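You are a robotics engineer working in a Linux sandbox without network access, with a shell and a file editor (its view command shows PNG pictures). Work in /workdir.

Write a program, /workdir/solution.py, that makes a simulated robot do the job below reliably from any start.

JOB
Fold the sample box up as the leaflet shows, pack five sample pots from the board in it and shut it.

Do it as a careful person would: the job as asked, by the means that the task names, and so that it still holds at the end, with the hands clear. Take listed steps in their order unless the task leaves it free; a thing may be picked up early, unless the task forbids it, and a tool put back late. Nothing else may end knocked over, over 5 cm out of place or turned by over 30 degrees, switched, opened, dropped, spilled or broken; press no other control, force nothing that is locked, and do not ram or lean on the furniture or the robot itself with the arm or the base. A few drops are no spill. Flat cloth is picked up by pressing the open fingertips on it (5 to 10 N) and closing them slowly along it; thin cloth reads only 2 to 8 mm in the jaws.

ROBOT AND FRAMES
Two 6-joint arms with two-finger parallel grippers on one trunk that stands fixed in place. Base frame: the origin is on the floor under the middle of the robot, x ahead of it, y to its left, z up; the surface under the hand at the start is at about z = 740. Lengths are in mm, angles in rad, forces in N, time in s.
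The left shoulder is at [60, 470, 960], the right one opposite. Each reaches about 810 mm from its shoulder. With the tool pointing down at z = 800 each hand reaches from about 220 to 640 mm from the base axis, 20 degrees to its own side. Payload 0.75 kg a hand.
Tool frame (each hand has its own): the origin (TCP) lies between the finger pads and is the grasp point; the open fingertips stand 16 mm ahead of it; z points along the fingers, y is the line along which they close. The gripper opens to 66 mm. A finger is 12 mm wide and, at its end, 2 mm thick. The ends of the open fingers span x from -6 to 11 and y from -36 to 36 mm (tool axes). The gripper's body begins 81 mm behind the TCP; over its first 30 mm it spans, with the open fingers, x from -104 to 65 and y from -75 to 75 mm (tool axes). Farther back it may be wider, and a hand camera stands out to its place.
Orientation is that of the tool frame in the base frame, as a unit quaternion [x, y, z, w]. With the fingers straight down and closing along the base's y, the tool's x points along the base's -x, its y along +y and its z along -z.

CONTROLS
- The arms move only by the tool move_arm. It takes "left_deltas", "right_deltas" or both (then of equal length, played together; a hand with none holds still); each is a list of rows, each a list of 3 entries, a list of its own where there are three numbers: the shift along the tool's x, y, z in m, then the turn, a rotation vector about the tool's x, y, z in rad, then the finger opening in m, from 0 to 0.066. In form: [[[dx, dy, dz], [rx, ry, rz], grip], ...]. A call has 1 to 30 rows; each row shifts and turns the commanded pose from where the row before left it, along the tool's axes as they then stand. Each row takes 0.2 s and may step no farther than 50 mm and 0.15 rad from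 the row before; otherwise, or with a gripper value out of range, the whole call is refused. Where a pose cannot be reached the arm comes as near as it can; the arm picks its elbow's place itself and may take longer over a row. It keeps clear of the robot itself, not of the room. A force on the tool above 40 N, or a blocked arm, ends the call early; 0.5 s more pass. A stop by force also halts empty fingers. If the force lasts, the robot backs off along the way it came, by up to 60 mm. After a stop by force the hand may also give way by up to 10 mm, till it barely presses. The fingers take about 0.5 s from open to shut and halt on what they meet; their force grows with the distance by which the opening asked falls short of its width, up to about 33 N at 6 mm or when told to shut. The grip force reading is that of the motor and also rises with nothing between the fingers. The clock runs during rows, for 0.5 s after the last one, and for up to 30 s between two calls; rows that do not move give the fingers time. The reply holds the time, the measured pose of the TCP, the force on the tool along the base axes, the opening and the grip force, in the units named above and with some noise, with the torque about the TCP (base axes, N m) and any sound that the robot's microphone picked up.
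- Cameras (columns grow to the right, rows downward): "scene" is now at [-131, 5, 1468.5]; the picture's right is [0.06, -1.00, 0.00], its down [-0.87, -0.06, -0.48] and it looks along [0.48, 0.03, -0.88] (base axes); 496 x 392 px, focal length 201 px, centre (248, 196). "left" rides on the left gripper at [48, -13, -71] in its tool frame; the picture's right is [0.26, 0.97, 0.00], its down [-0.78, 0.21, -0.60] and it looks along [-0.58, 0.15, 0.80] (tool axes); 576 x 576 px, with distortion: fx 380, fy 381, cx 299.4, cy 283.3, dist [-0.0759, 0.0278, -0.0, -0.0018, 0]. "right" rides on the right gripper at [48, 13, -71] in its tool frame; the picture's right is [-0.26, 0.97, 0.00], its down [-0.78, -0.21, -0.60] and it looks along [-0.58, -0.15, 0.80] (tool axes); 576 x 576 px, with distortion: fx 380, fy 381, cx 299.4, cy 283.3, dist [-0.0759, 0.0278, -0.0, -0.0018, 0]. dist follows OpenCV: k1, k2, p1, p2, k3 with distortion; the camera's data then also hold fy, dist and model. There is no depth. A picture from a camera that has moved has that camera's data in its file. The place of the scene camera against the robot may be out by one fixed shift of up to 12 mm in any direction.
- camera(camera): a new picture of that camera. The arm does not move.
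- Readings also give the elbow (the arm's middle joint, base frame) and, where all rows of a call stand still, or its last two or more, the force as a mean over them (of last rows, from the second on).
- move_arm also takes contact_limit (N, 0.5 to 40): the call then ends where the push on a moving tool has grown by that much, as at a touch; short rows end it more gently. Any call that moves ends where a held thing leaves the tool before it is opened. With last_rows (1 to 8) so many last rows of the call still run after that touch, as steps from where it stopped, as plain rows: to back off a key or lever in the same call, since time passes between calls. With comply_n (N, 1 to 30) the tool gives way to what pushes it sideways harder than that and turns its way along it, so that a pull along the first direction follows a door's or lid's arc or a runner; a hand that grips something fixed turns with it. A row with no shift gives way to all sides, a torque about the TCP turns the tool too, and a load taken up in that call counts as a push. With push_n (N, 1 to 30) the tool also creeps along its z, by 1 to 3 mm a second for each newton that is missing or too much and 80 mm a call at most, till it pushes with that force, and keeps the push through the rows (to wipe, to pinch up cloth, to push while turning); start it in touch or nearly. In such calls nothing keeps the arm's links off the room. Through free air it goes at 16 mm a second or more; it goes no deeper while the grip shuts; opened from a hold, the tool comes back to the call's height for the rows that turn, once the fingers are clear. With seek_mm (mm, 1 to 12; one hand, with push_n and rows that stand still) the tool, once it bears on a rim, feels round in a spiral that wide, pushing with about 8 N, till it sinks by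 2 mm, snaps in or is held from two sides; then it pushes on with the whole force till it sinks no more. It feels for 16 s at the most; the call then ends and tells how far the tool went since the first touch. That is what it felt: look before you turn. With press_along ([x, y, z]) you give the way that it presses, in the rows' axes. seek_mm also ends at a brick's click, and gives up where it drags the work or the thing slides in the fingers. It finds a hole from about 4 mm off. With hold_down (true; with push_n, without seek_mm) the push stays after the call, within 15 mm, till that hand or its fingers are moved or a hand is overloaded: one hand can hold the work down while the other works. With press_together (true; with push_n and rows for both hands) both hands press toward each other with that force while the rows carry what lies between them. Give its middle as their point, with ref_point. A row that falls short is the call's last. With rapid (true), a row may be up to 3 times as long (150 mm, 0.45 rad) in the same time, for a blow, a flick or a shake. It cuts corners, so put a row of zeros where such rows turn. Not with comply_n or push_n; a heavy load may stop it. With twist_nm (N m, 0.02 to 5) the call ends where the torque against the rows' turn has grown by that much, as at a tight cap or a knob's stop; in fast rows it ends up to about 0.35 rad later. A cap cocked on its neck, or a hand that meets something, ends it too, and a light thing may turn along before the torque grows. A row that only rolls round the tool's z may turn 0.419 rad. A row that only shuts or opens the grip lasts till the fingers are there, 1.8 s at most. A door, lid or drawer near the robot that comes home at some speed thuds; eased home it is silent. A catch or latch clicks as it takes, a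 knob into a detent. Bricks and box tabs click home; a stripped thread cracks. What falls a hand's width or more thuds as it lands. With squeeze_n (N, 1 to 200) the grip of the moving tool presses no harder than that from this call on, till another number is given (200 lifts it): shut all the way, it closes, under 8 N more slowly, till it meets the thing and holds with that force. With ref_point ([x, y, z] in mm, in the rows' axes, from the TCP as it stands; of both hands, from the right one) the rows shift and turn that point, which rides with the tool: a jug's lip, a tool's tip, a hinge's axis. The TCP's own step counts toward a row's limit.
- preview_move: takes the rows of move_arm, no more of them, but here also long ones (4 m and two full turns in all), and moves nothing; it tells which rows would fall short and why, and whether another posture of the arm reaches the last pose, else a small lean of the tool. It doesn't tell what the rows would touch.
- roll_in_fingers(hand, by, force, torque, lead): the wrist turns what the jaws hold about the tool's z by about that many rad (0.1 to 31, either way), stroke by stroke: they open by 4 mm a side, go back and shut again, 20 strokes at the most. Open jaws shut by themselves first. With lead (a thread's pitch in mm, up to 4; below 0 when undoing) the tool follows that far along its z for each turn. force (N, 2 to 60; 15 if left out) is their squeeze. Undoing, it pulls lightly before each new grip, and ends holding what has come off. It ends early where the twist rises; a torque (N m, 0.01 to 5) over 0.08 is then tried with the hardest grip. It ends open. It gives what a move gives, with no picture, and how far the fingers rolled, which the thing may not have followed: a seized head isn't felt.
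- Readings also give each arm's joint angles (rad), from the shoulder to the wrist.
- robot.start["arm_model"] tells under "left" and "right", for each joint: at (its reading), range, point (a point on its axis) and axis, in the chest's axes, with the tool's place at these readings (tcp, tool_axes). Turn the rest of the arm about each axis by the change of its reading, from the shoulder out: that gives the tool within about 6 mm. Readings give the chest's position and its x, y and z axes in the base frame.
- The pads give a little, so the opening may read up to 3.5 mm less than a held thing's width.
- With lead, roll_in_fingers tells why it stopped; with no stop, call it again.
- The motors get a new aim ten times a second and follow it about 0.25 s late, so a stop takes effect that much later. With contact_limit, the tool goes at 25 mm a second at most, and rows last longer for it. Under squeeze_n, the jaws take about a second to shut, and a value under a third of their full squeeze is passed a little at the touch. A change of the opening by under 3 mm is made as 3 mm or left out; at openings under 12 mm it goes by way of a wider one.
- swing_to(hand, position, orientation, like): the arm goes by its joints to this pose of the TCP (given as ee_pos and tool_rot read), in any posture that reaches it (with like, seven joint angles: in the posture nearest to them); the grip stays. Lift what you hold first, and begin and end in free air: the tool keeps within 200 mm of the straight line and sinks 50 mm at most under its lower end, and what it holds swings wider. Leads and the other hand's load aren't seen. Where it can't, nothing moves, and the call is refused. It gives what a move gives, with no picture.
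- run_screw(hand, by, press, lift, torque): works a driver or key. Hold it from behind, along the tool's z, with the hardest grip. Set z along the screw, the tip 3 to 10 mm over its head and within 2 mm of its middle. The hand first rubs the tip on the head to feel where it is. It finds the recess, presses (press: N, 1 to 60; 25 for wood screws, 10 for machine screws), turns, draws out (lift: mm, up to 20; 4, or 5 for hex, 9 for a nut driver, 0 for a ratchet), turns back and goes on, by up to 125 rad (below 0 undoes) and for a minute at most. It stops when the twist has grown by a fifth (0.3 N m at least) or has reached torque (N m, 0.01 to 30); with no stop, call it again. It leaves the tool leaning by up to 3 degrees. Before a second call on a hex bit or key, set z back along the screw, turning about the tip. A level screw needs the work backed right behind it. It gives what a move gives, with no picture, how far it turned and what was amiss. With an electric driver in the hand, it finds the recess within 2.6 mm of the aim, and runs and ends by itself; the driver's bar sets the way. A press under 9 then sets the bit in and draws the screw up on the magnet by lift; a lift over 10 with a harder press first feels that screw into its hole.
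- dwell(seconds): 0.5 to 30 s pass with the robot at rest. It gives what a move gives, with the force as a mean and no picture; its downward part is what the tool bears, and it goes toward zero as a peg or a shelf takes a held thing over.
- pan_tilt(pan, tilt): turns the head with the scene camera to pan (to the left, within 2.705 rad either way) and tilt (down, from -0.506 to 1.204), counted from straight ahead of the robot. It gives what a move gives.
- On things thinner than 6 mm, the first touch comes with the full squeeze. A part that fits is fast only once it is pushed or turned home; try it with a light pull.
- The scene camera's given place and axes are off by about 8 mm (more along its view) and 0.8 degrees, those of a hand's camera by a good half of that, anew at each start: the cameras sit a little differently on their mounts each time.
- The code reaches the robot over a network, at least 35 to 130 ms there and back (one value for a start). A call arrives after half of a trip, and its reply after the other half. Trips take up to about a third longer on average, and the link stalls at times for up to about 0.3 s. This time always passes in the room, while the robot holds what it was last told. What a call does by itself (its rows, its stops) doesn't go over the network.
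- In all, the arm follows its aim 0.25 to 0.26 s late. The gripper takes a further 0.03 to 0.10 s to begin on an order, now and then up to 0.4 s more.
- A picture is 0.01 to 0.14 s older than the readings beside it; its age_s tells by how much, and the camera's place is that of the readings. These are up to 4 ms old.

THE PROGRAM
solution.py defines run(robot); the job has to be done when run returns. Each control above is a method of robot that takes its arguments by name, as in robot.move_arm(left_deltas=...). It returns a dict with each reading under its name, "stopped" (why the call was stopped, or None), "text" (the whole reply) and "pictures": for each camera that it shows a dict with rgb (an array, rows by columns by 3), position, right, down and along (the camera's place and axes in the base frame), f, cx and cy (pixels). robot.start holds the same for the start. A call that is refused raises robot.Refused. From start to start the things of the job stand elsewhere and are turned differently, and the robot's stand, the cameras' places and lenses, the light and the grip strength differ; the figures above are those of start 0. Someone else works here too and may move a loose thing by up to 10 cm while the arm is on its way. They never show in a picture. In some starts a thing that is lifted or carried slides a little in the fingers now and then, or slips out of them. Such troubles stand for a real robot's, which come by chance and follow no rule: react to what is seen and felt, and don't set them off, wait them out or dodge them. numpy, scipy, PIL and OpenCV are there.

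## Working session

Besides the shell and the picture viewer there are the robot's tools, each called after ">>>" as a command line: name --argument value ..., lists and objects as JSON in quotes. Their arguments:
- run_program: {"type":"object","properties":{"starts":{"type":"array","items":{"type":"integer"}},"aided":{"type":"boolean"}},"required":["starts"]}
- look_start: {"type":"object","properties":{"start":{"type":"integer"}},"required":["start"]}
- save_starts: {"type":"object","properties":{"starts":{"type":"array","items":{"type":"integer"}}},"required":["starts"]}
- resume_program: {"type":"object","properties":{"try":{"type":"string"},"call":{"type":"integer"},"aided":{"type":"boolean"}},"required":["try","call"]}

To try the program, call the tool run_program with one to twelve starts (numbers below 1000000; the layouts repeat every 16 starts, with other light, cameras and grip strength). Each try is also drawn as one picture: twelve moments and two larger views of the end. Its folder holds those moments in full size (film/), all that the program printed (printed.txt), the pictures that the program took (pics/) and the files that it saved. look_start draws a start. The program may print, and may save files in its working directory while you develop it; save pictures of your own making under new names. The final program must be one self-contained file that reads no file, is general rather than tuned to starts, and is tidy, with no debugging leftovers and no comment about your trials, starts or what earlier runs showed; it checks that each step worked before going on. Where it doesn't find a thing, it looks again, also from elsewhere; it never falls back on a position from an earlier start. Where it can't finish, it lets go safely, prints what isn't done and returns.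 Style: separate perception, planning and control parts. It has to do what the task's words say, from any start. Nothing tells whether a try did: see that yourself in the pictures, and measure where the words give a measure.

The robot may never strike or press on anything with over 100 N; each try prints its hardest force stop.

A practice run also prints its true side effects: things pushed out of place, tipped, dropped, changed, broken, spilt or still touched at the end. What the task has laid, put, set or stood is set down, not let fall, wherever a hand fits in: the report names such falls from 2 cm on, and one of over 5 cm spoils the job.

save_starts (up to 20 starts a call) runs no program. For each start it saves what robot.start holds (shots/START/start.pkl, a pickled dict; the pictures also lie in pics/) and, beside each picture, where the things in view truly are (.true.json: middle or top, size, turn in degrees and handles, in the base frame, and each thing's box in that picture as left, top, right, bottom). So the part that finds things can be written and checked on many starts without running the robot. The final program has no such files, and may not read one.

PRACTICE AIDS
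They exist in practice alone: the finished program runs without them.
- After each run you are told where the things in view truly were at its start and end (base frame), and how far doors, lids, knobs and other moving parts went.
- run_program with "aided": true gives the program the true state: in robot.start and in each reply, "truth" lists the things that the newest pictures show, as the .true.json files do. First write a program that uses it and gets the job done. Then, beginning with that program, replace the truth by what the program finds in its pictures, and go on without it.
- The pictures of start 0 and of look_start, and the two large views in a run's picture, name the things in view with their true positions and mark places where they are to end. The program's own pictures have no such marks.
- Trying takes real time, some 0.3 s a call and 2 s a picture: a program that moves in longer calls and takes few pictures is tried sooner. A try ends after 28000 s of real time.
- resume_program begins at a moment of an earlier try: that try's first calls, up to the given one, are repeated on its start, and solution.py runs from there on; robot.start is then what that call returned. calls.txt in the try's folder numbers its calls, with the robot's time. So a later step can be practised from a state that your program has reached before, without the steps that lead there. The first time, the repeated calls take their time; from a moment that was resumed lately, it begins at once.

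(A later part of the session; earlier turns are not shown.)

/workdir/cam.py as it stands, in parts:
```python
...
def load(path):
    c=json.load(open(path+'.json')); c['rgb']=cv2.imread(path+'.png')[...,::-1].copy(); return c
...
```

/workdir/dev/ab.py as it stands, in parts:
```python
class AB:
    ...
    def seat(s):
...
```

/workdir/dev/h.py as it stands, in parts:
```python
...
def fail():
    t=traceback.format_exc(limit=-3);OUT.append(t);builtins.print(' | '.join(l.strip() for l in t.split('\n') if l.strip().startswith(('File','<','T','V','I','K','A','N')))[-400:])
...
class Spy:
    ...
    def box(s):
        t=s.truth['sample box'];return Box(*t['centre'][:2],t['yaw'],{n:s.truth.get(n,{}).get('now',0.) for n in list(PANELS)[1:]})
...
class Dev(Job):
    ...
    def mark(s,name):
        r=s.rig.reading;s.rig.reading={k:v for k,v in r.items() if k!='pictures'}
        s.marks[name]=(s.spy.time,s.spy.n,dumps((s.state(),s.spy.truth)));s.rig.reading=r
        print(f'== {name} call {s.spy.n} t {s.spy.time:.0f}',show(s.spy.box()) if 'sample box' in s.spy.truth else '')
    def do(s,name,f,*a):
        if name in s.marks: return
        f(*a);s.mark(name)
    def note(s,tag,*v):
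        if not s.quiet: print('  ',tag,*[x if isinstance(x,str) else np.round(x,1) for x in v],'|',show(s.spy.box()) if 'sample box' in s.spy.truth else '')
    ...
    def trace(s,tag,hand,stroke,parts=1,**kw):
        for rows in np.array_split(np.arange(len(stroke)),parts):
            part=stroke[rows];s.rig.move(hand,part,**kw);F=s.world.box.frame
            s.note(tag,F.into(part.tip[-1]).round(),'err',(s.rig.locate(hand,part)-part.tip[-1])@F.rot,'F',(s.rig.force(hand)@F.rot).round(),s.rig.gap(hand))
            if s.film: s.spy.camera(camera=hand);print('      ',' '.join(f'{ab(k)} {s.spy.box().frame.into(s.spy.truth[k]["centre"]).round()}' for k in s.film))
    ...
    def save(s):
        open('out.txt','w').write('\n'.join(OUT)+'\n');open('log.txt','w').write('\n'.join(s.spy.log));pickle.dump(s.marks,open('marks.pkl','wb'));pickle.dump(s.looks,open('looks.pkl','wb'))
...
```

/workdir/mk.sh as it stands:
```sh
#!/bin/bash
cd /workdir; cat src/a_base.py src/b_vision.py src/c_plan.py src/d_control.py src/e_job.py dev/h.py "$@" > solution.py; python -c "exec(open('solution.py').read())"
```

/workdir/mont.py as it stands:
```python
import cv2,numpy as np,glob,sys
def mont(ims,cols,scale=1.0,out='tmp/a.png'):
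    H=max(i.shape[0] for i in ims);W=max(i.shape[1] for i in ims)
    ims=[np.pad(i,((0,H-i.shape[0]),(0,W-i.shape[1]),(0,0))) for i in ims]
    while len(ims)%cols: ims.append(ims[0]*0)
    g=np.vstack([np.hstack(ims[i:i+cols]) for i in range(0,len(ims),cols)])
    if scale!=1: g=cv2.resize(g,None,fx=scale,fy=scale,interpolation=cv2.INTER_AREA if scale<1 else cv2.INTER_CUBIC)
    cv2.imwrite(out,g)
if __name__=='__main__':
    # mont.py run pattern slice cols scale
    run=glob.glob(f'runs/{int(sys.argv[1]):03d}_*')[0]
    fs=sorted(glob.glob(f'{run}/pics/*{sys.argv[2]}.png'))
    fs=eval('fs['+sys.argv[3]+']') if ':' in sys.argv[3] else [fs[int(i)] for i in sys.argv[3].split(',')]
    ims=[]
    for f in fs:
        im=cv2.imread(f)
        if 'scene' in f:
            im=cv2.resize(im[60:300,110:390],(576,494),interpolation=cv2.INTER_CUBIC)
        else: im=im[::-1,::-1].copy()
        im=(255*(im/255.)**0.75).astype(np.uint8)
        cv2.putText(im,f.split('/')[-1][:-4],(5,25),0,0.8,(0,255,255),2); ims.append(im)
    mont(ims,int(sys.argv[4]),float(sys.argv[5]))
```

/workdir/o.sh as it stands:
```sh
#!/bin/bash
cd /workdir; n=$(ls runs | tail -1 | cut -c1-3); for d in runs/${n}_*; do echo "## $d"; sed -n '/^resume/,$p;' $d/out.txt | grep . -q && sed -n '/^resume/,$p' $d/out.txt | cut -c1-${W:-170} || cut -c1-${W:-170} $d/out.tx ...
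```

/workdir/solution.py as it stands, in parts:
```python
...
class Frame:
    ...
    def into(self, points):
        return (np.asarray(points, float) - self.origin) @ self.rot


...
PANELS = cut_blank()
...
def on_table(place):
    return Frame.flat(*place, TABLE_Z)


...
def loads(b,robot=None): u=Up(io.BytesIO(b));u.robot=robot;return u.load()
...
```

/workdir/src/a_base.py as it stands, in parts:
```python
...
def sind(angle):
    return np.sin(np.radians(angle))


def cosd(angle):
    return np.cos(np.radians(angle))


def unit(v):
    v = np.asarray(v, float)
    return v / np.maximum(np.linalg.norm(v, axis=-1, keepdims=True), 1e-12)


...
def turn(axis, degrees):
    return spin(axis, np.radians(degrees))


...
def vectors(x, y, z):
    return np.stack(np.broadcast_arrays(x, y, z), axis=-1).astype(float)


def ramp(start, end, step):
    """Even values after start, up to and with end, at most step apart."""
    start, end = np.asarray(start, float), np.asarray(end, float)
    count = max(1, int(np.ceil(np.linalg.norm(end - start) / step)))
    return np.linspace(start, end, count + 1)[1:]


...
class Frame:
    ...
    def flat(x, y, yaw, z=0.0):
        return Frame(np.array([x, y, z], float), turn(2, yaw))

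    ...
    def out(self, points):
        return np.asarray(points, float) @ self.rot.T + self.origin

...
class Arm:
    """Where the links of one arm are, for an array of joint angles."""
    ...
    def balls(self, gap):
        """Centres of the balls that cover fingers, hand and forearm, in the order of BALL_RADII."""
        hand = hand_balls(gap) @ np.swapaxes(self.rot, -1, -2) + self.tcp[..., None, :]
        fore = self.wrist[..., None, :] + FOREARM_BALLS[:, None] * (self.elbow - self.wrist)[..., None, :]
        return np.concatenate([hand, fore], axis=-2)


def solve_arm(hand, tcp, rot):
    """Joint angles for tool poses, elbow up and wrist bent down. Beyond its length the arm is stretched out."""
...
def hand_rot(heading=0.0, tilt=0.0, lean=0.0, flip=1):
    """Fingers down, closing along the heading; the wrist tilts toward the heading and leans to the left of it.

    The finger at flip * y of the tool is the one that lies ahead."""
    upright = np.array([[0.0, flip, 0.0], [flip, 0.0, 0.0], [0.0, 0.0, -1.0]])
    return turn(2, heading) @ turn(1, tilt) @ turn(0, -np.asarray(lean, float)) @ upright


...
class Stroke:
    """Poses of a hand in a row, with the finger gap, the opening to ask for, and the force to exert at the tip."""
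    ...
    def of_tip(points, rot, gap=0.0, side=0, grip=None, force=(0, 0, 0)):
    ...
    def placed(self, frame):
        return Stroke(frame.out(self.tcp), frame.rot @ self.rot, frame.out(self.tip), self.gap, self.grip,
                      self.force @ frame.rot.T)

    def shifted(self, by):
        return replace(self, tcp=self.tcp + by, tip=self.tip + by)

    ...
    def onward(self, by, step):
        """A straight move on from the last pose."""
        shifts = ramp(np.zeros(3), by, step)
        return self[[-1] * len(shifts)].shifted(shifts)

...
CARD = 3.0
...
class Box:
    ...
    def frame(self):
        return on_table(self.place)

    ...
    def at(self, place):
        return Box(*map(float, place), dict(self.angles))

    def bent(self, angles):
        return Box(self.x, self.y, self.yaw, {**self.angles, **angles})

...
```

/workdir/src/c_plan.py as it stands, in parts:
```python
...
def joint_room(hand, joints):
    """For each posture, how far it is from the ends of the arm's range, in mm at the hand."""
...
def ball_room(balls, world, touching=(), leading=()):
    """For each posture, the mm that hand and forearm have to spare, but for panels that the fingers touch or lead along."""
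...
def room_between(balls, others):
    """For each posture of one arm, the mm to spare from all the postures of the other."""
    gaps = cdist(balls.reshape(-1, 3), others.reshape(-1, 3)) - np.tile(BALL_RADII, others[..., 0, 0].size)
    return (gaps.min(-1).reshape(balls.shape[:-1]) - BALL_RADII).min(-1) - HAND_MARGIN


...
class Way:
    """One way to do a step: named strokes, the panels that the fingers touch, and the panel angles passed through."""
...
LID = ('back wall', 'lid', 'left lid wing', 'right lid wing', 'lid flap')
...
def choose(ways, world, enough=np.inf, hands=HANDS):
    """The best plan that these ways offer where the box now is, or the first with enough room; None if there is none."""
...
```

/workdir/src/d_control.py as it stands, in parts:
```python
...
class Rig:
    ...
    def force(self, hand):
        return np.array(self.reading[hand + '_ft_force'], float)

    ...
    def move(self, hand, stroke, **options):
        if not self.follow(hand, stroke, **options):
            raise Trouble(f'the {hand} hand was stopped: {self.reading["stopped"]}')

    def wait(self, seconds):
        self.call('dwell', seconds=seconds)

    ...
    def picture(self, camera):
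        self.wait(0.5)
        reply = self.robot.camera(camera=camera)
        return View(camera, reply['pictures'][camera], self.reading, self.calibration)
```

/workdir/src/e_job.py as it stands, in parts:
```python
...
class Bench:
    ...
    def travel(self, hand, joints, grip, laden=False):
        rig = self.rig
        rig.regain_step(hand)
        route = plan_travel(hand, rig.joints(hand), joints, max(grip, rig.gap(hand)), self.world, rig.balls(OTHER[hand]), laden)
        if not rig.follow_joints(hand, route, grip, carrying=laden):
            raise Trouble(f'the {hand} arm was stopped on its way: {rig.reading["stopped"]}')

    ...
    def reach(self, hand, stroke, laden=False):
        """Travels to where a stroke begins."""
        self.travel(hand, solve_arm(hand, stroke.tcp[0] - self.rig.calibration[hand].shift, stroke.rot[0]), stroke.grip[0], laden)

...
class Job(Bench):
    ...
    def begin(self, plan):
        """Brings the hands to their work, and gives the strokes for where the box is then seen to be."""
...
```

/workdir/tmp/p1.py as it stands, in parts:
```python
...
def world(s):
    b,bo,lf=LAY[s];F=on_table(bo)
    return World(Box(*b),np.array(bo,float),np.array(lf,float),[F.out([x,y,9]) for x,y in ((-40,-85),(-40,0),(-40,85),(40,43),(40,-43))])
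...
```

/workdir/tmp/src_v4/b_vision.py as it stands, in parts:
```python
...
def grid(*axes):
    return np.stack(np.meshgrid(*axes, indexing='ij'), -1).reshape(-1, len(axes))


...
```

```bash
cd /workdir && cat tmp/w1.py && cat > tmp/l1.py <<'E'
exec(open('tmp/w1.py').read().split('if __name__')[0]) if False else None
exec(open('solution.py').read())
m=pickle.load(open('runs/075_start7/marks.pkl','rb'))
for name in ('pot 28','swept'):
    st,T=loads(m[name][2]);t=T['sample box'];F=on_table([*t['centre'][:2],t['yaw']])
    print=builtins.print
    print(name,t)
    for k,v in T.items():
        if k in PANELS or k=='lid': print(k,F.into(v['centre']).round(1),{a:b for a,b in v.items() if a not in('centre','name','box')})
E
python tmp/l1.py
```

```text
exec(open('tmp/why.py').read())
def mark(run,name):
    m=pickle.load(open(f'/workdir/runs/{run}/marks.pkl','rb'));return loads(m[name][2])[0]
def rows(way,hand,w):
    F=w.box.frame@way.frame
    for n,s in way.strokes.items():
        p=s.placed(F);q=solve_arm(hand,p.tcp,p.rot);jr=joint_room(hand,q);i=jr.argmin()
        print('   ',n,round(jr.min()),i,np.round(q[i],2).tolist())
pot 28 {'name': 'sample box', 'centre': [344.0, 231.0, 741.0], 'size': [203.0, 148.0, 3.0], 'yaw': -27.0, 'tilt': 0, 'foot_top_z': [740.0, 743.0]}
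front wall [ -0.3 -74.2  26. ] {'moves': 'turns', 'axis': [-0.89, 0.45, 0.0], 'pivot': [310.0, 165.0, 741.0], 'now': 89.4, 'shut_open': [90.0, 0.0]}
wall top [ -0.8 -71.1  50. ] {'moves': 'turns', 'axis': [-0.89, 0.45, 0.0], 'pivot': [310.0, 165.0, 790.0], 'now': 91.0, 'shut_open': [90.0, 0.0]}
right side [101.1  -0.1  26. ] {'moves': 'turns', 'axis': [-0.45, -0.89, 0.0], 'pivot': [434.0, 185.0, 741.0], 'now': 89.4, 'shut_open': [90.0, 0.0]}
inner wall [ -0.4 -67.5  26. ] {'handles': [[313.0, 172.0, 750.0]], 'moves': 'turns', 'axis': [-0.89, 0.45, 0.0], 'pivot': [313.0, 171.0, 790.0], 'now': 88.2, 'shut_open': [90.0, 0.0]}
right front ear [ 72.1 -71.   26. ] {'handles': [[356.0, 145.0, 762.0]], 'moves': 'turns', 'axis': [-0.01, 0.0, -1.0], 'pivot': [402.0, 122.0, 767.0], 'now': 89.6, 'shut_open': [90.0, 0.0]}
back wall [-1.1 92.6 18. ] {'moves': 'turns', 'axis': [0.89, -0.45, 0.0], 'pivot': [377.0, 297.0, 741.0], 'now': 42.7, 'shut_open': [90.0, 0.0]}
left side [-102.    -0.3   26. ] {'moves': 'turns', 'axis': [0.45, 0.89, 0.0], 'pivot': [253.0, 277.0, 741.0], 'now': 89.7, 'shut_open': [90.0, 0.0]}
left front ear [-72.8 -70.8  26. ] {'handles': [[267.0, 190.0, 756.0]], 'moves': 'turns', 'axis': [0.0, 0.0, 1.0], 'pivot': [221.0, 214.0, 767.0], 'now': 89.6, 'shut_open': [90.0, 0.0]}
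right back ear [73.7 73.5 26. ] {'handles': [[425.0, 273.0, 762.0]], 'moves': 'turns', 'axis': [0.01, 0.0, 1.0], 'pivot': [466.0, 248.0, 767.0], 'now': 85.8, 'shut_open': [90.0, 0.0]}
left back ear [-74.8  71.9  26. ] {'handles': [[329.0, 321.0, 756.0]], 'moves': 'turns', 'axis': [0.0, 0.0, -1.0], 'pivot': [285.0, 340.0, 767.0], 'now': 86.9, 'shut_open': [90.0, 0.0]}
lid [ -1.2 161.   82. ] {'moves': 'turns', 'axis': [0.89, -0.45, 0.0], 'pivot': [393.0, 330.0, 775.0], 'now': 0.3, 'shut_open': [90.0, 0.0]}
left lid wing [-97.7 150.   98. ] {'handles': [[324.0, 408.0, 856.0]], 'moves': 'turns', 'axis': [0.33, 0.65, 0.68], 'pivot': [330.0, 419.0, 822.0], 'now': 90.0, 'shut_open': [90.0, 0.0]}
right lid wing [ 92.8 150.5  97. ] {'handles': [[493.0, 323.0, 856.0]], 'moves': 'turns', 'axis': [-0.33, -0.65, -0.68], 'pivot': [503.0, 331.0, 822.0], 'now': 99.4, 'shut_open': [90.0, 0.0]}
lid flap [ -0.7 206.2 148. ] {'handles': [[435.0, 412.0, 901.0]], 'moves': 'turns', 'axis': [0.89, -0.45, 0.0], 'pivot': [439.0, 420.0, 869.0], 'now': 62.7, 'shut_open': [90.0, 0.0]}
swept {'name': 'sample box', 'centre': [340.0, 221.0, 741.0], 'size': [203.0, 148.0, 3.0], 'yaw': -27.0, 'tilt': 0, 'foot_top_z': [740.0, 743.0]}
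front wall [  0.6 -73.8  26. ] {'moves': 'turns', 'axis': [-0.89, 0.45, 0.0], 'pivot': [307.0, 155.0, 741.0], 'now': 89.4, 'shut_open': [90.0, 0.0]}
wall top [  0.1 -70.7  50. ] {'moves': 'turns', 'axis': [-0.89, 0.45, 0.0], 'pivot': [306.0, 155.0, 790.0], 'now': 90.9, 'shut_open': [90.0, 0.0]}
right side [100.1  10.6  26. ] {'moves': 'turns', 'axis': [-0.45, -0.89, 0.0], 'pivot': [434.0, 185.0, 741.0], 'now': 89.4, 'shut_open': [90.0, 0.0]}
inner wall [  0.5 -67.1  26. ] {'handles': [[310.0, 162.0, 750.0]], 'moves': 'turns', 'axis': [-0.89, 0.45, 0.0], 'pivot': [309.0, 161.0, 790.0], 'now': 88.2, 'shut_open': [90.0, 0.0]}
right front ear [ 73.  -70.6  26. ] {'handles': [[352.0, 135.0, 762.0]], 'moves': 'turns', 'axis': [-0.01, 0.0, -1.0], 'pivot': [399.0, 112.0, 767.0], 'now': 89.6, 'shut_open': [90.0, 0.0]}
back wall [-0.6 73.8 26. ] {'moves': 'turns', 'axis': [0.89, -0.45, 0.0], 'pivot': [373.0, 287.0, 741.0], 'now': 90.5, 'shut_open': [90.0, 0.0]}
left side [-102.    -0.3   26. ] {'moves': 'turns', 'axis': [0.45, 0.89, 0.0], 'pivot': [249.0, 267.0, 741.0], 'now': 89.7, 'shut_open': [90.0, 0.0]}
left front ear [-73.8 -60.   26. ] {'handles': [[267.0, 190.0, 756.0]], 'moves': 'turns', 'axis': [0.0, 0.0, 1.0], 'pivot': [221.0, 214.0, 767.0], 'now': 89.6, 'shut_open': [90.0, 0.0]}
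right back ear [73.7 71.2 26. ] {'handles': [[420.0, 261.0, 762.0]], 'moves': 'turns', 'axis': [0.01, 0.0, 1.0], 'pivot': [463.0, 239.0, 767.0], 'now': 90.0, 'shut_open': [90.0, 0.0]}
left back ear [-74.3  71.   26. ] {'handles': [[325.0, 308.0, 756.0]], 'moves': 'turns', 'axis': [0.0, 0.0, -1.0], 'pivot': [281.0, 330.0, 767.0], 'now': 90.0, 'shut_open': [90.0, 0.0]}
lid [ 0.3 17.  90. ] {'moves': 'turns', 'axis': [0.89, -0.45, 0.0], 'pivot': [373.0, 287.0, 790.0], 'now': 54.6, 'shut_open': [90.0, 0.0]}
left lid wing [-97.1   3.3  76. ] {'handles': [[247.0, 253.0, 811.0]], 'moves': 'turns', 'axis': [-0.37, -0.73, 0.57], 'pivot': [261.0, 280.0, 830.0], 'now': 90.0, 'shut_open': [90.0, 0.0]}
right lid wing [94.3  4.3 77. ] {'handles': [[416.0, 168.0, 812.0]], 'moves': 'turns', 'axis': [0.37, 0.73, -0.57], 'pivot': [434.0, 193.0, 830.0], 'now': 99.4, 'shut_open': [90.0, 0.0]}
lid flap [ -0.  -57.2 121. ] {'handles': [[309.0, 159.0, 855.0]], 'moves': 'turns', 'axis': [0.89, -0.45, 0.0], 'pivot': [322.0, 186.0, 869.0], 'now': 60.2, 'shut_open': [90.0, 0.0]}
```

```bash
cd /workdir && cat > dev/x5.py <<'E'
def lid_pt(alpha,s,off=CARD/2):
    return vectors(0,74-s*cosd(alpha)+off*sind(alpha),50.7+s*sind(alpha)+off*cosd(alpha))
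def tuck_pt(alpha,phi,r):
    d=phi-alpha
    return lid_pt(alpha,138.3,0)+vectors(0,-r*cosd(d)-CARD/2*sind(d),-r*sind(d)+CARD/2*cosd(d))
def sweep(flip):
    psi=ramp(40,90,5);al=ramp(90,55,5)
    pts=np.r_[vectors(0,[228,222,210],[100,102,105]),vectors(0,74+170*cosd(psi),1.5+170*sind(psi)),lid_pt(al,121)]
    tilt=np.r_[[15]*3,np.linspace(15,8,len(psi)),np.linspace(8,8,len(al))]
    return Stroke.of_tip(pts,hand_rot(90,tilt,0,flip),0,flip)
def run(robot):
    j=Dev(robot);j.cheat=True;rig=j.rig;e=j.extra;hand='left'
    def first():
        ways=[]
        for flip in (1,-1):
            s=sweep(flip);ways.append(Way({'descend':s[[0]*4].shifted(vectors(0,0,[100,60,30,0])),'sweep':s},leading=LID,cost=flip*0.01))
        plan=choose(ways,j.world,hands=['left']);print(plan.merit);st=j.begin(plan);e['flip']=int(np.sign(plan.way.cost))
        rig.move(hand,st['descend']);j.trace('sweep',hand,st['sweep'],4)
        j.world=j.world.bent({'back wall':90,'lid':35})
        F=j.world.box.frame
        p=F.out([230,-150,110]);d=unit(F.out([0,-20,45])-p)
        best=None
        for lean,head,roll in grid([35,45,55,62],np.arange(-180,180,15.),[0,180,90,-90]):
            rot=hand_rot(head,lean)@turn(2,roll);seat=rig.calibration['right'].seat
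            al=rot@seat.rot[:,2];tcp=F.out([0,-20,50])-al*270-rot@seat.origin
            q=solve_arm('right',tcp,rot);b=Arm('right',q).balls(66.)
            if joint_room('right',q)<3 or ball_room(b,j.world)<10: continue
            m=-(al@F.rot[:,0])
            if best is None or m>best[0]: best=(m,q,al)
        print('view',best[0],best[2]@F.rot)
        j.travel('right',best[1],66)
    try:
        j.do('swept',first);rig.picture('right');j.world.box=j.world.box.at(j.spy.box().place);F=j.world.box.frame;flip=e['flip']
        for a in (50,45,40,36,32,28,24,20):
            j.trace(f'down {a}',hand,Stroke.of_tip(lid_pt(np.array([a+2,a,a]),115),hand_rot(90,8,0,flip),0,flip).placed(F))
            if a in (40,32,20): rig.picture('right')
            if rig.force(hand)[2]>20: rig.picture('right');rig.picture('left');break
    except Exception: fail()
    finally: j.save()
E
./mk.sh dev/x5.py
```

```text
(no output)
```

>>> resume_program --try "074_start7" --call 563 --aided true

```text
start 7: the program ran to its end; ended at 1422 s after 26 calls; force stops 0; side effects: sample box lid is still touched; picture: runs/076_start7/film.png
truly, at the start (base frame, mm): sample box middle [404.0, 277.0, 741.0], turned -96.0 degrees; sample pot middle [378.0, 3.0, 761.0], turned -148.0 degrees; sample box inside top [405.0, 277.0, 743.0], turned -96.0 degrees; sample pot middle [453.0, -127.0, 761.0], turned -97.0 degrees; sample pot middle [453.0, -37.0, 761.0], turned -114.0 degrees; sample pot middle [528.0, -77.0, 761.0], turned -80.0 degrees; sample pot middle [378.0, -87.0, 761.0], turned -131.0 degrees; sample box front wall middle [305.0, 288.0, 741.0], turned to -0.0 degrees (shut 90.0, open 0.0); sample box wall top middle [278.0, 291.0, 741.0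], turned to -0.0 degrees (shut 90.0, open 0.0); sample box right side middle [389.0, 151.0, 741.0], turned to 0.0 degrees (shut 90.0, open 0.0); sample box inner wall middle [251.0, 294.0, 741.0], turned to -0.0 degrees (shut 90.0, open 0.0); sample box right front ear middle [290.0, 163.0, 741.0], turned to -0.0 degrees (shut 90.0, open 0.0); sample box back wall middle [502.0, 266.0, 741.0], turned to -0.0 degrees (shut 90.0, open 0.0); sample box left side middle [418.0, 402.0, 741.0], turned to 0.0 degrees (shut 90.0, open 0.0); sample box left front ear middle [318.0, 413.0, 741.0], turned to -0.0 degrees (shut 90.0, open 0.0); sample box right back ear middle [487.0, 140.0, 741.0], turned to 0.0 degrees (shut 90.0, open 0.0)
truly, at the end (base frame, mm): sample box middle [338.0, 215.0, 741.0], turned -28.0 degrees; sample pot middle [304.0, 262.0, 755.0], turned 122.0 degrees; sample box inside top [339.0, 216.0, 743.0], turned -28.0 degrees; sample pot middle [396.0, 218.0, 755.0], turned -54.0 degrees; sample pot middle [332.0, 218.0, 755.0], turned 63.0 degrees; sample pot middle [281.0, 219.0, 755.0], turned -113.0 degrees; sample pot middle [370.0, 173.0, 755.0], turned -124.0 degrees; sample box lid middle [342.0, 223.0, 814.0], turned to 69.3 degrees (shut 90.0, open 0.0); sample box lid flap middle [306.0, 152.0, 825.0], turned to 62.7 degrees (shut 90.0, open 0.0); sample box wall top middle [305.0, 152.0, 790.0], turned to 90.9 degrees (shut 90.0, open 0.0); sample box inner wall middle [307.0, 155.0, 766.0], turned to 88.2 degrees (shut 90.0, open 0.0); sample box front wall middle [304.0, 149.0, 766.0], turned to 89.4 degrees (shut 90.0, open 0.0); sample box right lid wing middle [421.0, 171.0, 798.0], turned to 99.4 degrees (shut 90.0, open 0.0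); sample box right front ear middle [370.0, 119.0, 766.0], turned to 89.6 degrees (shut 90.0, open 0.0); sample box right side middle [429.0, 168.0, 766.0], turned to 89.4 degrees (shut 90.0, open 0.0); sample box left lid wing middle [252.0, 259.0, 798.0], turned to 90.0 degrees (shut 90.0, open 0.0)
truly, parts that move: sample box front wall turns from 90 (shut) to 0 (open) degrees: -0 at the start, -0 to 89.4 on the way, 89.4 at the end; sample box wall top turns from 90 (shut) to 0 (open) degrees: -0 at the start, -0 to 91 on the way, 90.9 at the end; sample box right side turns from 90 (shut) to 0 (open) degrees: 0 at the start, 0 to 89.4 on the way, 89.4 at the end; sample box inner wall turns from 90 (shut) to 0 (open) degrees: -0 at the start, -0 to 88.2 on the way, 88.2 at the end; sample box right front ear turns from 90 (shut) to 0 (open) degrees: -0 at the start, -0 to 89.6 on the way, 89.6 at the end; sample box back wall turns from 90 (shut) to 0 (open) degrees: -0 at the start, -0 to 90.5 on the way, 90.5 at the end; sample box left side turns from 90 (shut) to 0 (open) degrees: 0 at the start, 0 to 89.7 on the way, 89.7 at the end; sample box left front ear turns from 90 (shut) to 0 (open) degrees: -0 at the start, -0 to -0 on the way, -0 at the end
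```

```bash
cd /workdir && ./o.sh; ls runs/076_start7/pics; python mont.py 76 right : 2 1
```

```text
## runs/076_start7
resume pot 28 1385.9 1385.9
19.99
   fit 566 l 0 0.72 [-5.3  3.5  0.2] RBE:-3 IW:-3 LF:+5
   sweep [  0. 183. 132.] err [-1.3 -0.3 -0.1] F [ 4.  3. -1.] 0.0 | 342,229,-27 RS:89 RFE:90 RBE:87 FW:89 WT:91 IW:88 BW:55 RLW:99 LF:63 LS:90 LFE:90 LBE:87 LLW:90
   sweep [ -0. 118. 166.] err [-1.1  0.4  0.6] F [ 5.  1. -0.] 0.0 | 343,229,-27 BW:75 LID:4
   sweep [  0.  54. 170.] err [-0.7 -0.   0.3] F [4. 0. 1.] 0.0 | 343,229,-27 RBE:90 BW:90 LID:10 LBE:90
   sweep [ -0.   6. 151.] err [-0.   2.7  0.9] F [1. 1. 4.] 0.0 | 339,221,-27 LID:30
view 0.866556757818276 [-0.9  0.4 -0.2]
== swept call 573 t 1409 339,221,-27 
   down 50 [ -0.   1. 140.] err [-0.7  2.   0.7] F [-4.  3.  1.] 0.0 | 339,217,-28 LID:38
   down 45 [ -0.  -6. 133.] err [0.2 1.2 1.4] F [-1.  2.  3.] 0.0 | 338,216,-28 LID:43
   down 40 [ -0. -13. 126.] err [-0.2  0.5  0.5] F [-0.  2.  3.] 0.0 | 338,216,-28 LID:49
   down 36 [  0. -18. 120.] err [-1.7  1.6 -0.3] F [-0.  1.  3.] 0.0 | 338,216,-28 LID:53
   down 32 [  0. -23. 113.] err [-1.1  1.   1.3] F [-0.  2.  3.] 0.0 | 338,215,-28 LID:56
   down 28 [  0. -27. 106.] err [-0.9  0.3  0.2] F [1. 1. 3.] 0.0 | 338,215,-28 LID:61
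   down 24 [ -0. -30.  99.] err [-0.9  0.3  0.7] F [-0.  1.  3.] 0.0 | 338,215,-28 LID:65
   down 20 [ -0. -34.  91.] err [-0.4  0.2  0.5] F [ 2. -1.  4.] 0.0 | 338,215,-28 LID:69
632_left.json
632_left.png
635_left.json
635_left.png
644_right.json
644_right.png
649_right.json
649_right.png
653_right.json
653_right.png
658_right.json
658_right.png
```

View /workdir/tmp/a.png

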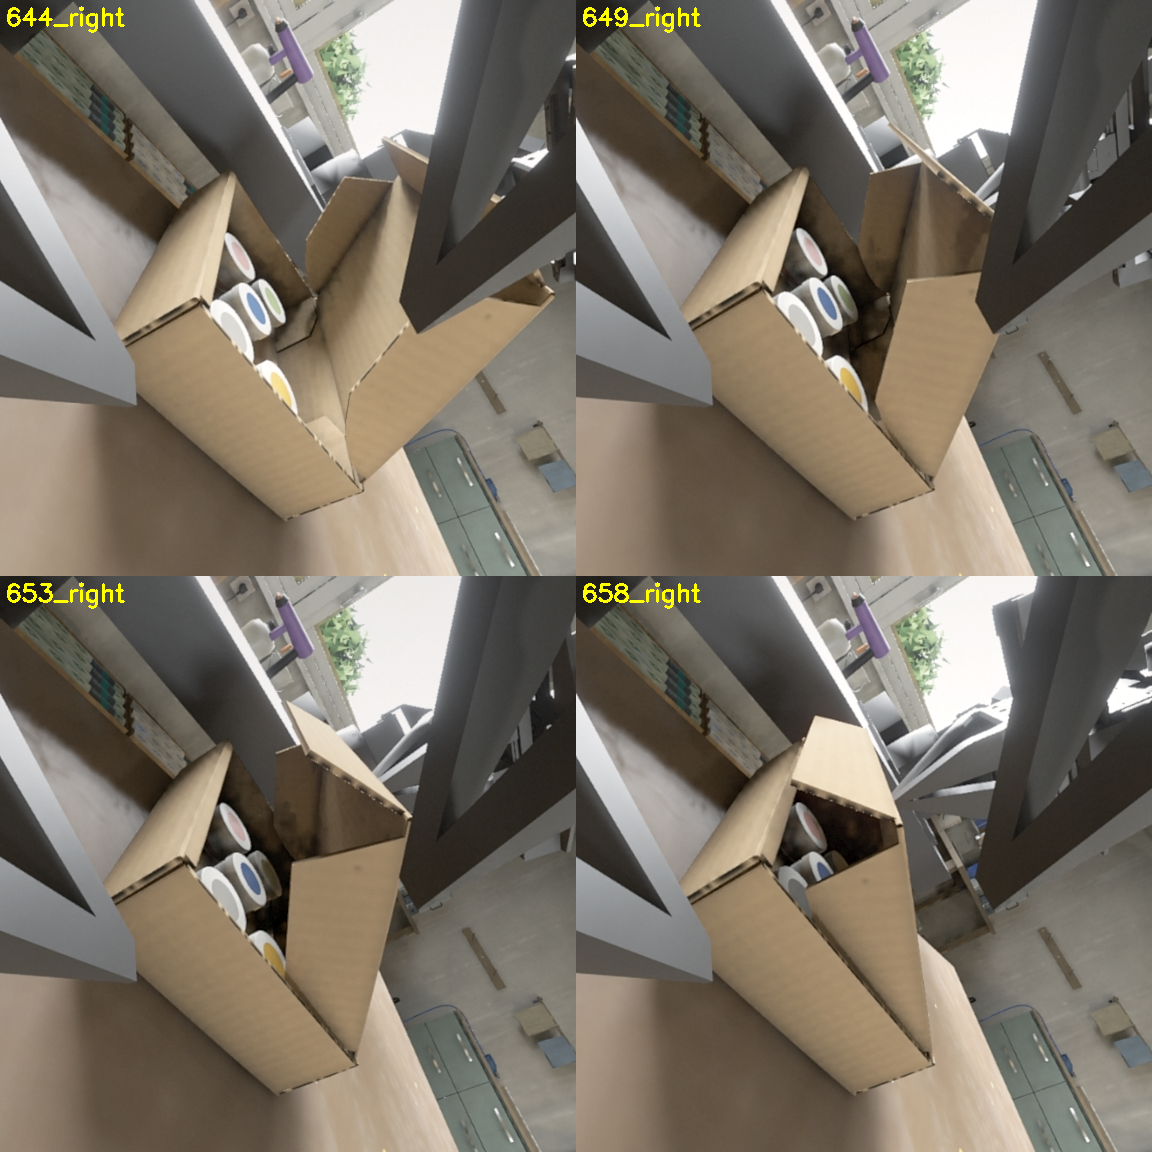

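```bash
cd /workdir && cat > dev/x5.py <<'E'
def lid_pt(alpha,s,off=CARD/2):
    return vectors(0,74-s*cosd(alpha)-off*-sind(alpha),50.7+s*sind(alpha)+off*cosd(alpha))
def tuck_pt(alpha,phi,r,off=CARD/2):
    d=phi-alpha
    return lid_pt(alpha,138.3,0)+vectors(0,-r*cosd(d)-off*sind(d),-r*sind(d)+off*cosd(d))
def fork(rear,front,flip):
    _,y,z=np.moveaxis(np.atleast_2d(rear-front),-1,0)
    return Stroke.of_tip(rear,hand_rot(90,-np.degrees(np.arctan2(z,y)),0,flip),np.minimum(np.hypot(y,z),66),flip)
def run(robot):
    j=Dev(robot);j.cheat=True;rig=j.rig;e=j.extra;hand='left';flip=e['flip']
    def here():
        j.world.box=j.world.box.at(j.spy.box().place);return j.world.box.frame
    def first():
        F=here()
        j.trace('open',hand,Stroke.of_tip(lid_pt(np.full(5,57.),122),hand_rot(90,np.linspace(10,20,5),0,flip),np.linspace(15,66,5),flip).placed(F))
        al=ramp(57,24,4);j.trace('down',hand,Stroke.of_tip(lid_pt(al,120),hand_rot(90,np.linspace(20,10,len(al)),0,flip),66,flip).placed(F),2)
        j.trace('back',hand,Stroke.of_tip(lid_pt(24,ramp(120,100,5)),hand_rot(90,10,0,flip),66,flip).placed(F));rig.picture('right')
    try:
        j.do('low',first);F=here()
        ph=np.r_[45,50,ramp(50,106,5)];j.trace('fork',hand,fork(lid_pt(np.linspace(24,20,len(ph)),np.linspace(100,106,len(ph))),tuck_pt(np.linspace(24,20,len(ph)),ph,26),flip).placed(F),4,squeeze_n=25)
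        rig.picture('right')
        al=np.array([18,16,14.,13]);j.trace('in',hand,fork(lid_pt(al,106),tuck_pt(al,106,np.array([26,26,25,23])),flip).placed(F),2);rig.picture('right');j.mark('in')
        al=np.array([12,10,8,6.]);j.trace('on',hand,fork(lid_pt(al,np.linspace(106,112,4)),vectors(0,[-64,-68,-72,-76],[60,61,63,65]),flip).placed(F),2);rig.picture('right')
        al=np.array([5,3,1,0,-1.,-1]);s=Stroke.of_tip(lid_pt(al,116),hand_rot(90,8,0,flip),40,flip).placed(F);j.trace('shut',hand,s,3);rig.picture('right');j.mark('shut')
        j.trace('off',hand,s.onward(40*Z,5),4);rig.wait(10);j.note('after');rig.picture('right')
    except Exception: fail()
    finally: j.save()
E
./mk.sh dev/x5.py
```

```text
(no output)
```

>>> resume_program --try "076_start7" --call 573 --aided true

```text
start 7: the program ran to its end; ended at 1449 s after 32 calls; force stops 0; side effects: sample box lid is still touched; picture: runs/077_start7/film.png
truly, at the start (base frame, mm): sample box middle [404.0, 277.0, 741.0], turned -96.0 degrees; sample pot middle [378.0, 3.0, 761.0], turned -148.0 degrees; sample box inside top [405.0, 277.0, 743.0], turned -96.0 degrees; sample pot middle [453.0, -127.0, 761.0], turned -97.0 degrees; sample pot middle [453.0, -37.0, 761.0], turned -114.0 degrees; sample pot middle [528.0, -77.0, 761.0], turned -80.0 degrees; sample pot middle [378.0, -87.0, 761.0], turned -131.0 degrees; sample box front wall middle [305.0, 288.0, 741.0], turned to -0.0 degrees (shut 90.0, open 0.0); sample box wall top middle [278.0, 291.0, 741.0], turned to -0.0 degrees (shut 90.0, open 0.0); sample box right side middle [389.0, 151.0, 741.0], turned to 0.0 degrees (shut 90.0, open 0.0); sample box inner wall middle [251.0, 294.0, 741.0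], turned to -0.0 degrees (shut 90.0, open 0.0); sample box right front ear middle [290.0, 163.0, 741.0], turned to -0.0 degrees (shut 90.0, open 0.0); sample box back wall middle [502.0, 266.0, 741.0], turned to -0.0 degrees (shut 90.0, open 0.0); sample box left side middle [418.0, 402.0, 741.0], turned to 0.0 degrees (shut 90.0, open 0.0); sample box left front ear middle [318.0, 413.0, 741.0], turned to -0.0 degrees (shut 90.0, open 0.0); sample box right back ear middle [487.0, 140.0, 741.0], turned to 0.0 degrees (shut 90.0, open 0.0)
truly, at the end (base frame, mm): sample box middle [323.0, 189.0, 741.0], turned -27.0 degrees; sample pot middle [289.0, 236.0, 755.0], turned 122.0 degrees; sample box inside top [324.0, 191.0, 743.0], turned -27.0 degrees; sample pot middle [381.0, 192.0, 755.0], turned -54.0 degrees; sample pot middle [317.0, 192.0, 755.0], turned 63.0 degrees; sample pot middle [265.0, 192.0, 755.0], turned -112.0 degrees; sample pot middle [355.0, 147.0, 755.0], turned -124.0 degrees; sample box lid flap middle [290.0, 123.0, 831.0], turned to 21.5 degrees (shut 90.0, open 0.0); sample box wall top middle [291.0, 126.0, 790.0], turned to 91.0 degrees (shut 90.0, open 0.0); sample box lid middle [329.0, 200.0, 811.0], turned to 76.6 degrees (shut 90.0, open 0.0); sample box inner wall middle [293.0, 129.0, 766.0], turned to 88.2 degrees (shut 90.0, open 0.0); sample box front wall middle [289.0, 123.0, 766.0], turned to 89.4 degrees (shut 90.0, open 0.0); sample box right lid wing middle [409.0, 149.0, 795.0], turned to 99.0 degrees (shut 90.0, open 0.0); sample box right side middle [414.0, 143.0, 766.0], turned to 89.4 degrees (shut 90.0, open 0.0); sample box right front ear middle [355.0, 93.0, 766.0], turned to 89.6 degrees (shut 90.0, open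 0.0); sample box left lid wing middle [238.0, 236.0, 795.0], turned to 90.0 degrees (shut 90.0, open 0.0)
truly, parts that move: sample box front wall turns from 90 (shut) to 0 (open) degrees: -0 at the start, -0 to 89.4 on the way, 89.4 at the end; sample box wall top turns from 90 (shut) to 0 (open) degrees: -0 at the start, -0 to 91 on the way, 91 at the end; sample box right side turns from 90 (shut) to 0 (open) degrees: 0 at the start, 0 to 89.4 on the way, 89.4 at the end; sample box inner wall turns from 90 (shut) to 0 (open) degrees: -0 at the start, -0 to 88.2 on the way, 88.2 at the end; sample box right front ear turns from 90 (shut) to 0 (open) degrees: -0 at the start, -0 to 89.6 on the way, 89.6 at the end; sample box back wall turns from 90 (shut) to 0 (open) degrees: -0 at the start, -0 to 90.5 on the way, 87.8 at the end; sample box left side turns from 90 (shut) to 0 (open) degrees: 0 at the start, 0 to 89.7 on the way, 89.7 at the end; sample box left front ear turns from 90 (shut) to 0 (open) degrees: -0 at the start, -0 to -0 on the way, -0 at the end
```

```bash
cd /workdir && ./o.sh; python mont.py 77 right : 3 0.8
```

```text
## runs/077_start7
resume swept 1408.6 1408.6
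   open [  0.   9. 154.] err [-1.6 -1.3 -0.2] F [ 5. -0. -1.] 65.6 | 313,164,-25 RS:89 RFE:90 RBE:90 FW:89 WT:91 IW:88 BW:90 LID:27 RLW:99 LF:63 LS:90 LFE:90 LBE:90 LLW:9
   down [ -0. -19. 127.] err [-2.2 -5.   1.3] F [-3. -1.  3.] 65.9 | 313,168,-26 BW:88 LID:49 LF:65
   down [  0. -35. 101.] err [-1.5 -4.   2.7] F [-3.  0.  2.] 65.9 | 313,169,-26 LID:68
   back [ -0. -17.  93.] err [-2.4 -6.   0.7] F [ 2. -1.  3.] 65.9 | 322,189,-27 LID:72
== low call 579 t 1416 322,189,-27 
   fork [  0. -19.  92.] err [-1.2  1.   0.5] F [-2.  1.  2.] 55.4 | 321,187,-27 LID:67
   fork [  0. -21.  91.] err [-1.  -3.   0.6] F [-4.  2.  1.] 49.3 | 321,187,-27 LID:70 LF:71
   fork [ -0. -23.  89.] err [-0.9 -3.5  0.6] F [-5.  2.  1.] 44.5 | 321,187,-27 LID:76 LF:75
   fork [  0. -25.  88.] err [-1.1 -3.8  1.3] F [-4.  2.  1.] 37.8 | 323,191,-27 LF:79
   in [ -0. -27.  81.] err [-0.4 -4.   5.8] F [-7.  3.  9.] 38.4 | 324,192,-27 
   in [ -0. -29.  76.] err [-0.3 -3.  10.9] F [ 1. -2. 10.] 37.4 | 324,192,-27 
== in call 589 t 1425 324,192,-27 
   on [ -0. -32.  71.] err [-0.7 -3.2  2. ] F [ 5. -3.  0.] 35.2 | 324,192,-27 LID:82 LF:61
   on [  0. -37.  64.] err [-1.2 -0.2  2.2] F [ 4. -1.  2.] 38.4 | 324,192,-27 LF:50
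   shut [ -0. -42.  58.] err [-0.3  0.6  3.4] F [-1.  2. 10.] 38.7 | 323,189,-27 LID:86 LF:33
   shut [  0. -42.  52.] err [-0.   0.3  4.9] F [-1.  4. 12.] 38.7 | 323,189,-27 LID:88 LF:5
   shut [  0. -42.  50.] err [0.  0.2 6.4] F [-4.  4. 16.] 38.7 | 323,189,-27 LF:0
== shut call 598 t 1433 323,189,-27 
   off [  0. -42.  60.] err [-1.1  1.1  0.3] F [ 0.  1. -2.] 38.4 | 323,189,-27 LF:21
   off [  0. -42.  70.] err [-0.3 -0.   1. ] F [-0.  2. -2.] 38.4 | 323,189,-27 LID:82
   off [  0. -42.  80.] err [-0.1  0.1  0. ] F [-0.  0. -4.] 38.4 | 323,189,-27 LID:80
   off [  0. -42.  90.] err [-0.7  0.5 -0.1] F [ 0.  0. -2.] 38.4 | 323,189,-27 LID:78
   after | 323,189,-27 
```

View /workdir/tmp/a.png

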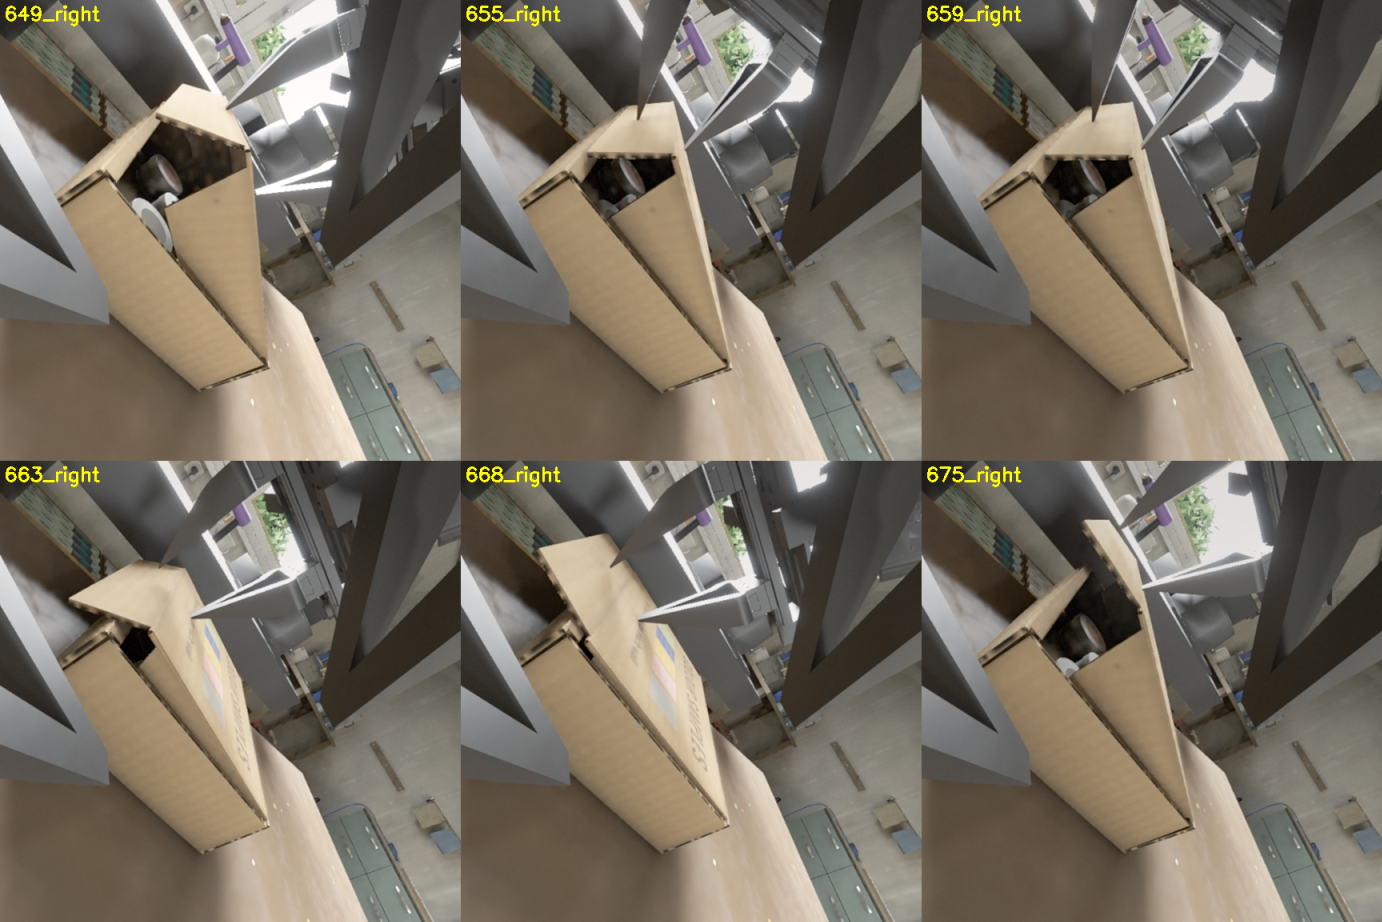

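```bash
cd /workdir && cat > dev/x5.py <<'E'
def lid_pt(alpha,s,off=CARD/2):
    return vectors(0,74-s*cosd(alpha)+off*sind(alpha),50.7+s*sind(alpha)+off*cosd(alpha))
def tuck_pt(alpha,phi,r,off=CARD/2):
    d=phi-alpha
    return lid_pt(alpha,138.3,0)+vectors(0,-r*cosd(d)-off*sind(d),-r*sind(d)+off*cosd(d))
def fork(rear,front,flip):
    _,y,z=np.moveaxis(np.atleast_2d(rear-front),-1,0)
    return Stroke.of_tip(rear,hand_rot(90,-np.degrees(np.arctan2(z,y)),0,flip),np.minimum(np.hypot(y,z),66),flip)
def run(robot):
    j=Dev(robot);j.cheat=True;rig=j.rig;e=j.extra;hand='left';flip=e['flip'];DX=Frame.flat(50,0,0)
    def here():
        j.world.box=j.world.box.at(j.spy.box().place);return j.world.box.frame@DX
    def first():
        F=here()
        al=ramp(57,36,3);s=Stroke.of_tip(lid_pt(al,np.linspace(115,52,len(al)))+vectors(np.linspace(-45,0,len(al)),0,0),hand_rot(90,np.linspace(10,30,len(al)),0,flip),0,flip).placed(F)
        j.trace('down',hand,s,2);F=here()
        al=ramp(36,24,3);s=Stroke.of_tip(lid_pt(al,52),hand_rot(90,30,0,flip),np.linspace(20,66,len(al)),-flip).placed(F);j.trace('open',hand,s)
        F=here();j.trace('stop',hand,fork(vectors(0,[80,77,75.5],40),lid_pt(np.full(3,24.),52),flip).placed(F))
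        j.world=j.world.bent({'lid':66})
        best=None
        for head,lean,roll in grid(np.arange(-150,-29,15.),[25,35,45],[0,90,180,-90]):
            rot=hand_rot(head,lean)@turn(2,roll);s=Stroke.of_tip(np.array([tuck_pt(24,63,28)+[0,-25,15],tuck_pt(16,110,26)]),rot).placed(F)
            q=solve_arm('right',s.tcp,s.rot);b=Arm('right',q).balls(0.)
            m=min(joint_room('right',q).min(),ball_room(b,j.world,('lid flap','lid')).min(),room_between(b,rig.balls('left')).min(),20)-abs(head+90)/10-lean/10
            if best is None or m>best[0]: best=(m,rot,head,lean,roll)
        print(best[0],best[2:]);e['rot']=best[1]
        j.reach('right',Stroke.of_tip(tuck_pt(24,63,28)+[0,-30,30],e['rot']).placed(F));rig.picture('right');rig.picture('left')
    try:
        j.do('low',first);F=here();rot=e['rot']
        def poke(tag,pts,n=1): j.trace(tag,'right',Stroke.of_tip(pts,rot).placed(F),n)
        def lower(al,n=1): j.trace('lid',hand,fork(vectors(0,75.5,40),lid_pt(np.array(al,float),52),flip).placed(F),n)
        poke('near',ramp(tuck_pt(24,63,28)+[0,-30,30],tuck_pt(24,58,28),8))
        ph=ramp(58,114,5);poke('poke',tuck_pt(np.linspace(24,21,len(ph)),ph,28),4);rig.picture('right')
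        poke('in',tuck_pt(np.array([19,17,15.]),112,np.array([28,27,26])),3);rig.picture('right');j.mark('in')
        lower([21,18,15,13],2);lower([11,10])
        poke('out',vectors(0,[-64,-70,-80,-95,-110],[60,62,66,76,90]),2);rig.picture('right')
        lower([8,6,4,2,0,-1,-2,-3],4);rig.picture('right');j.mark('shut')
        rig.wait(5)
        lower([0,2,4,7,10,14],3);rig.wait(5);j.note('after');rig.picture('right')
    except Exception: fail()
    finally: j.save()
E
./mk.sh dev/x5.py
```

```text
(no output)
```

>>> resume_program --try "076_start7" --call 573 --aided true

```text
start 7: the program ran to its end; ended at 1467 s after 42 calls; force stops 0; side effects: sample box front is still touched; sample box lid is still touched; picture: runs/078_start7/film.png
truly, at the start (base frame, mm): sample box middle [404.0, 277.0, 741.0], turned -96.0 degrees; sample pot middle [378.0, 3.0, 761.0], turned -148.0 degrees; sample box inside top [405.0, 277.0, 743.0], turned -96.0 degrees; sample pot middle [453.0, -127.0, 761.0], turned -97.0 degrees; sample pot middle [453.0, -37.0, 761.0], turned -114.0 degrees; sample pot middle [528.0, -77.0, 761.0], turned -80.0 degrees; sample pot middle [378.0, -87.0, 761.0], turned -131.0 degrees; sample box front wall middle [305.0, 288.0, 741.0], turned to -0.0 degrees (shut 90.0, open 0.0); sample box wall top middle [278.0, 291.0, 741.0], turned to -0.0 degrees (shut 90.0, open 0.0); sample box right side middle [389.0, 151.0, 741.0], turned to 0.0 degrees (shut 90.0, open 0.0); sample box inner wall middle [251.0, 294.0, 741.0], turned to -0.0 degrees (shut 90.0, open 0.0); sample box right front ear middle [290.0, 163.0, 741.0], turned to -0.0 degrees (shut 90.0, open 0.0); sample box back wall middle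 [502.0, 266.0, 741.0], turned to -0.0 degrees (shut 90.0, open 0.0); sample box left side middle [418.0, 402.0, 741.0], turned to 0.0 degrees (shut 90.0, open 0.0); sample box left front ear middle [318.0, 413.0, 741.0], turned to -0.0 degrees (shut 90.0, open 0.0); sample box right back ear middle [487.0, 140.0, 741.0], turned to 0.0 degrees (shut 90.0, open 0.0)
truly, at the end (base frame, mm): sample box middle [284.0, 122.0, 741.0], turned -67.0 degrees; sample pot middle [289.0, 184.0, 755.0], turned 84.0 degrees; sample box inside top [286.0, 123.0, 743.0], turned -67.0 degrees; sample pot middle [336.0, 89.0, 755.0], turned -91.0 degrees; sample pot middle [285.0, 130.0, 755.0], turned 26.0 degrees; sample pot middle [244.0, 164.0, 755.0], turned -150.0 degrees; sample pot middle [287.0, 67.0, 755.0], turned -164.0 degrees; sample box back wall middle [352.0, 151.0, 766.0], turned to 90.0 degrees (shut 90.0, open 0.0); sample box wall top middle [219.0, 95.0, 790.0], turned to 90.9 degrees (shut 90.0, open 0.0); sample box lid middle [322.0, 139.0, 852.0], turned to 28.1 degrees (shut 90.0, open 0.0); sample box right back ear middle [378.0, 82.0, 766.0], turned to 89.6 degrees (shut 90.0, open 0.0); sample box left back ear middle [320.0, 218.0, 766.0], turned to 89.6 degrees (shut 90.0, open 0.0); sample box inner wall middle [222.0, 96.0, 766.0], turned to 88.3 degrees (shut 90.0, open 0.0); sample box front wall middle [216.0, 93.0, 766.0], turned to 89.4 degrees (shut 90.0, open 0.0); sample box right lid wing middle [343.0, 45.0, 846.0], turned to 99.3 degrees (shut 90.0, open 0.0); sample box lid flap middle [274.0, 118.0, 915.0], turned to 54.2 degrees (shut 90.0, open 0.0)
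truly, parts that move: sample box front wall turns from 90 (shut) to 0 (open) degrees: -0 at the start, -0 to 90 on the way, 89.4 at the end; sample box wall top turns from 90 (shut) to 0 (open) degrees: -0 at the start, -0 to 90.9 on the way, 90.9 at the end; sample box right side turns from 90 (shut) to 0 (open) degrees: 0 at the start, 0 to 89.4 on the way, 89.4 at the end; sample box inner wall turns from 90 (shut) to 0 (open) degrees: -0 at the start, -0 to 88.3 on the way, 88.3 at the end; sample box right front ear turns from 90 (shut) to 0 (open) degrees: -0 at the start, -0 to 89.6 on the way, 89.6 at the end; sample box back wall turns from 90 (shut) to 0 (open) degrees: -0 at the start, -0 to 90.5 on the way, 90 at the end; sample box left side turns from 90 (shut) to 0 (open) degrees: 0 at the start, 0 to 0 on the way, 0 at the end; sample box left front ear turns from 90 (shut) to 0 (open) degrees: -0 at the start, -0 to -0 on the way, -0 at the end
```

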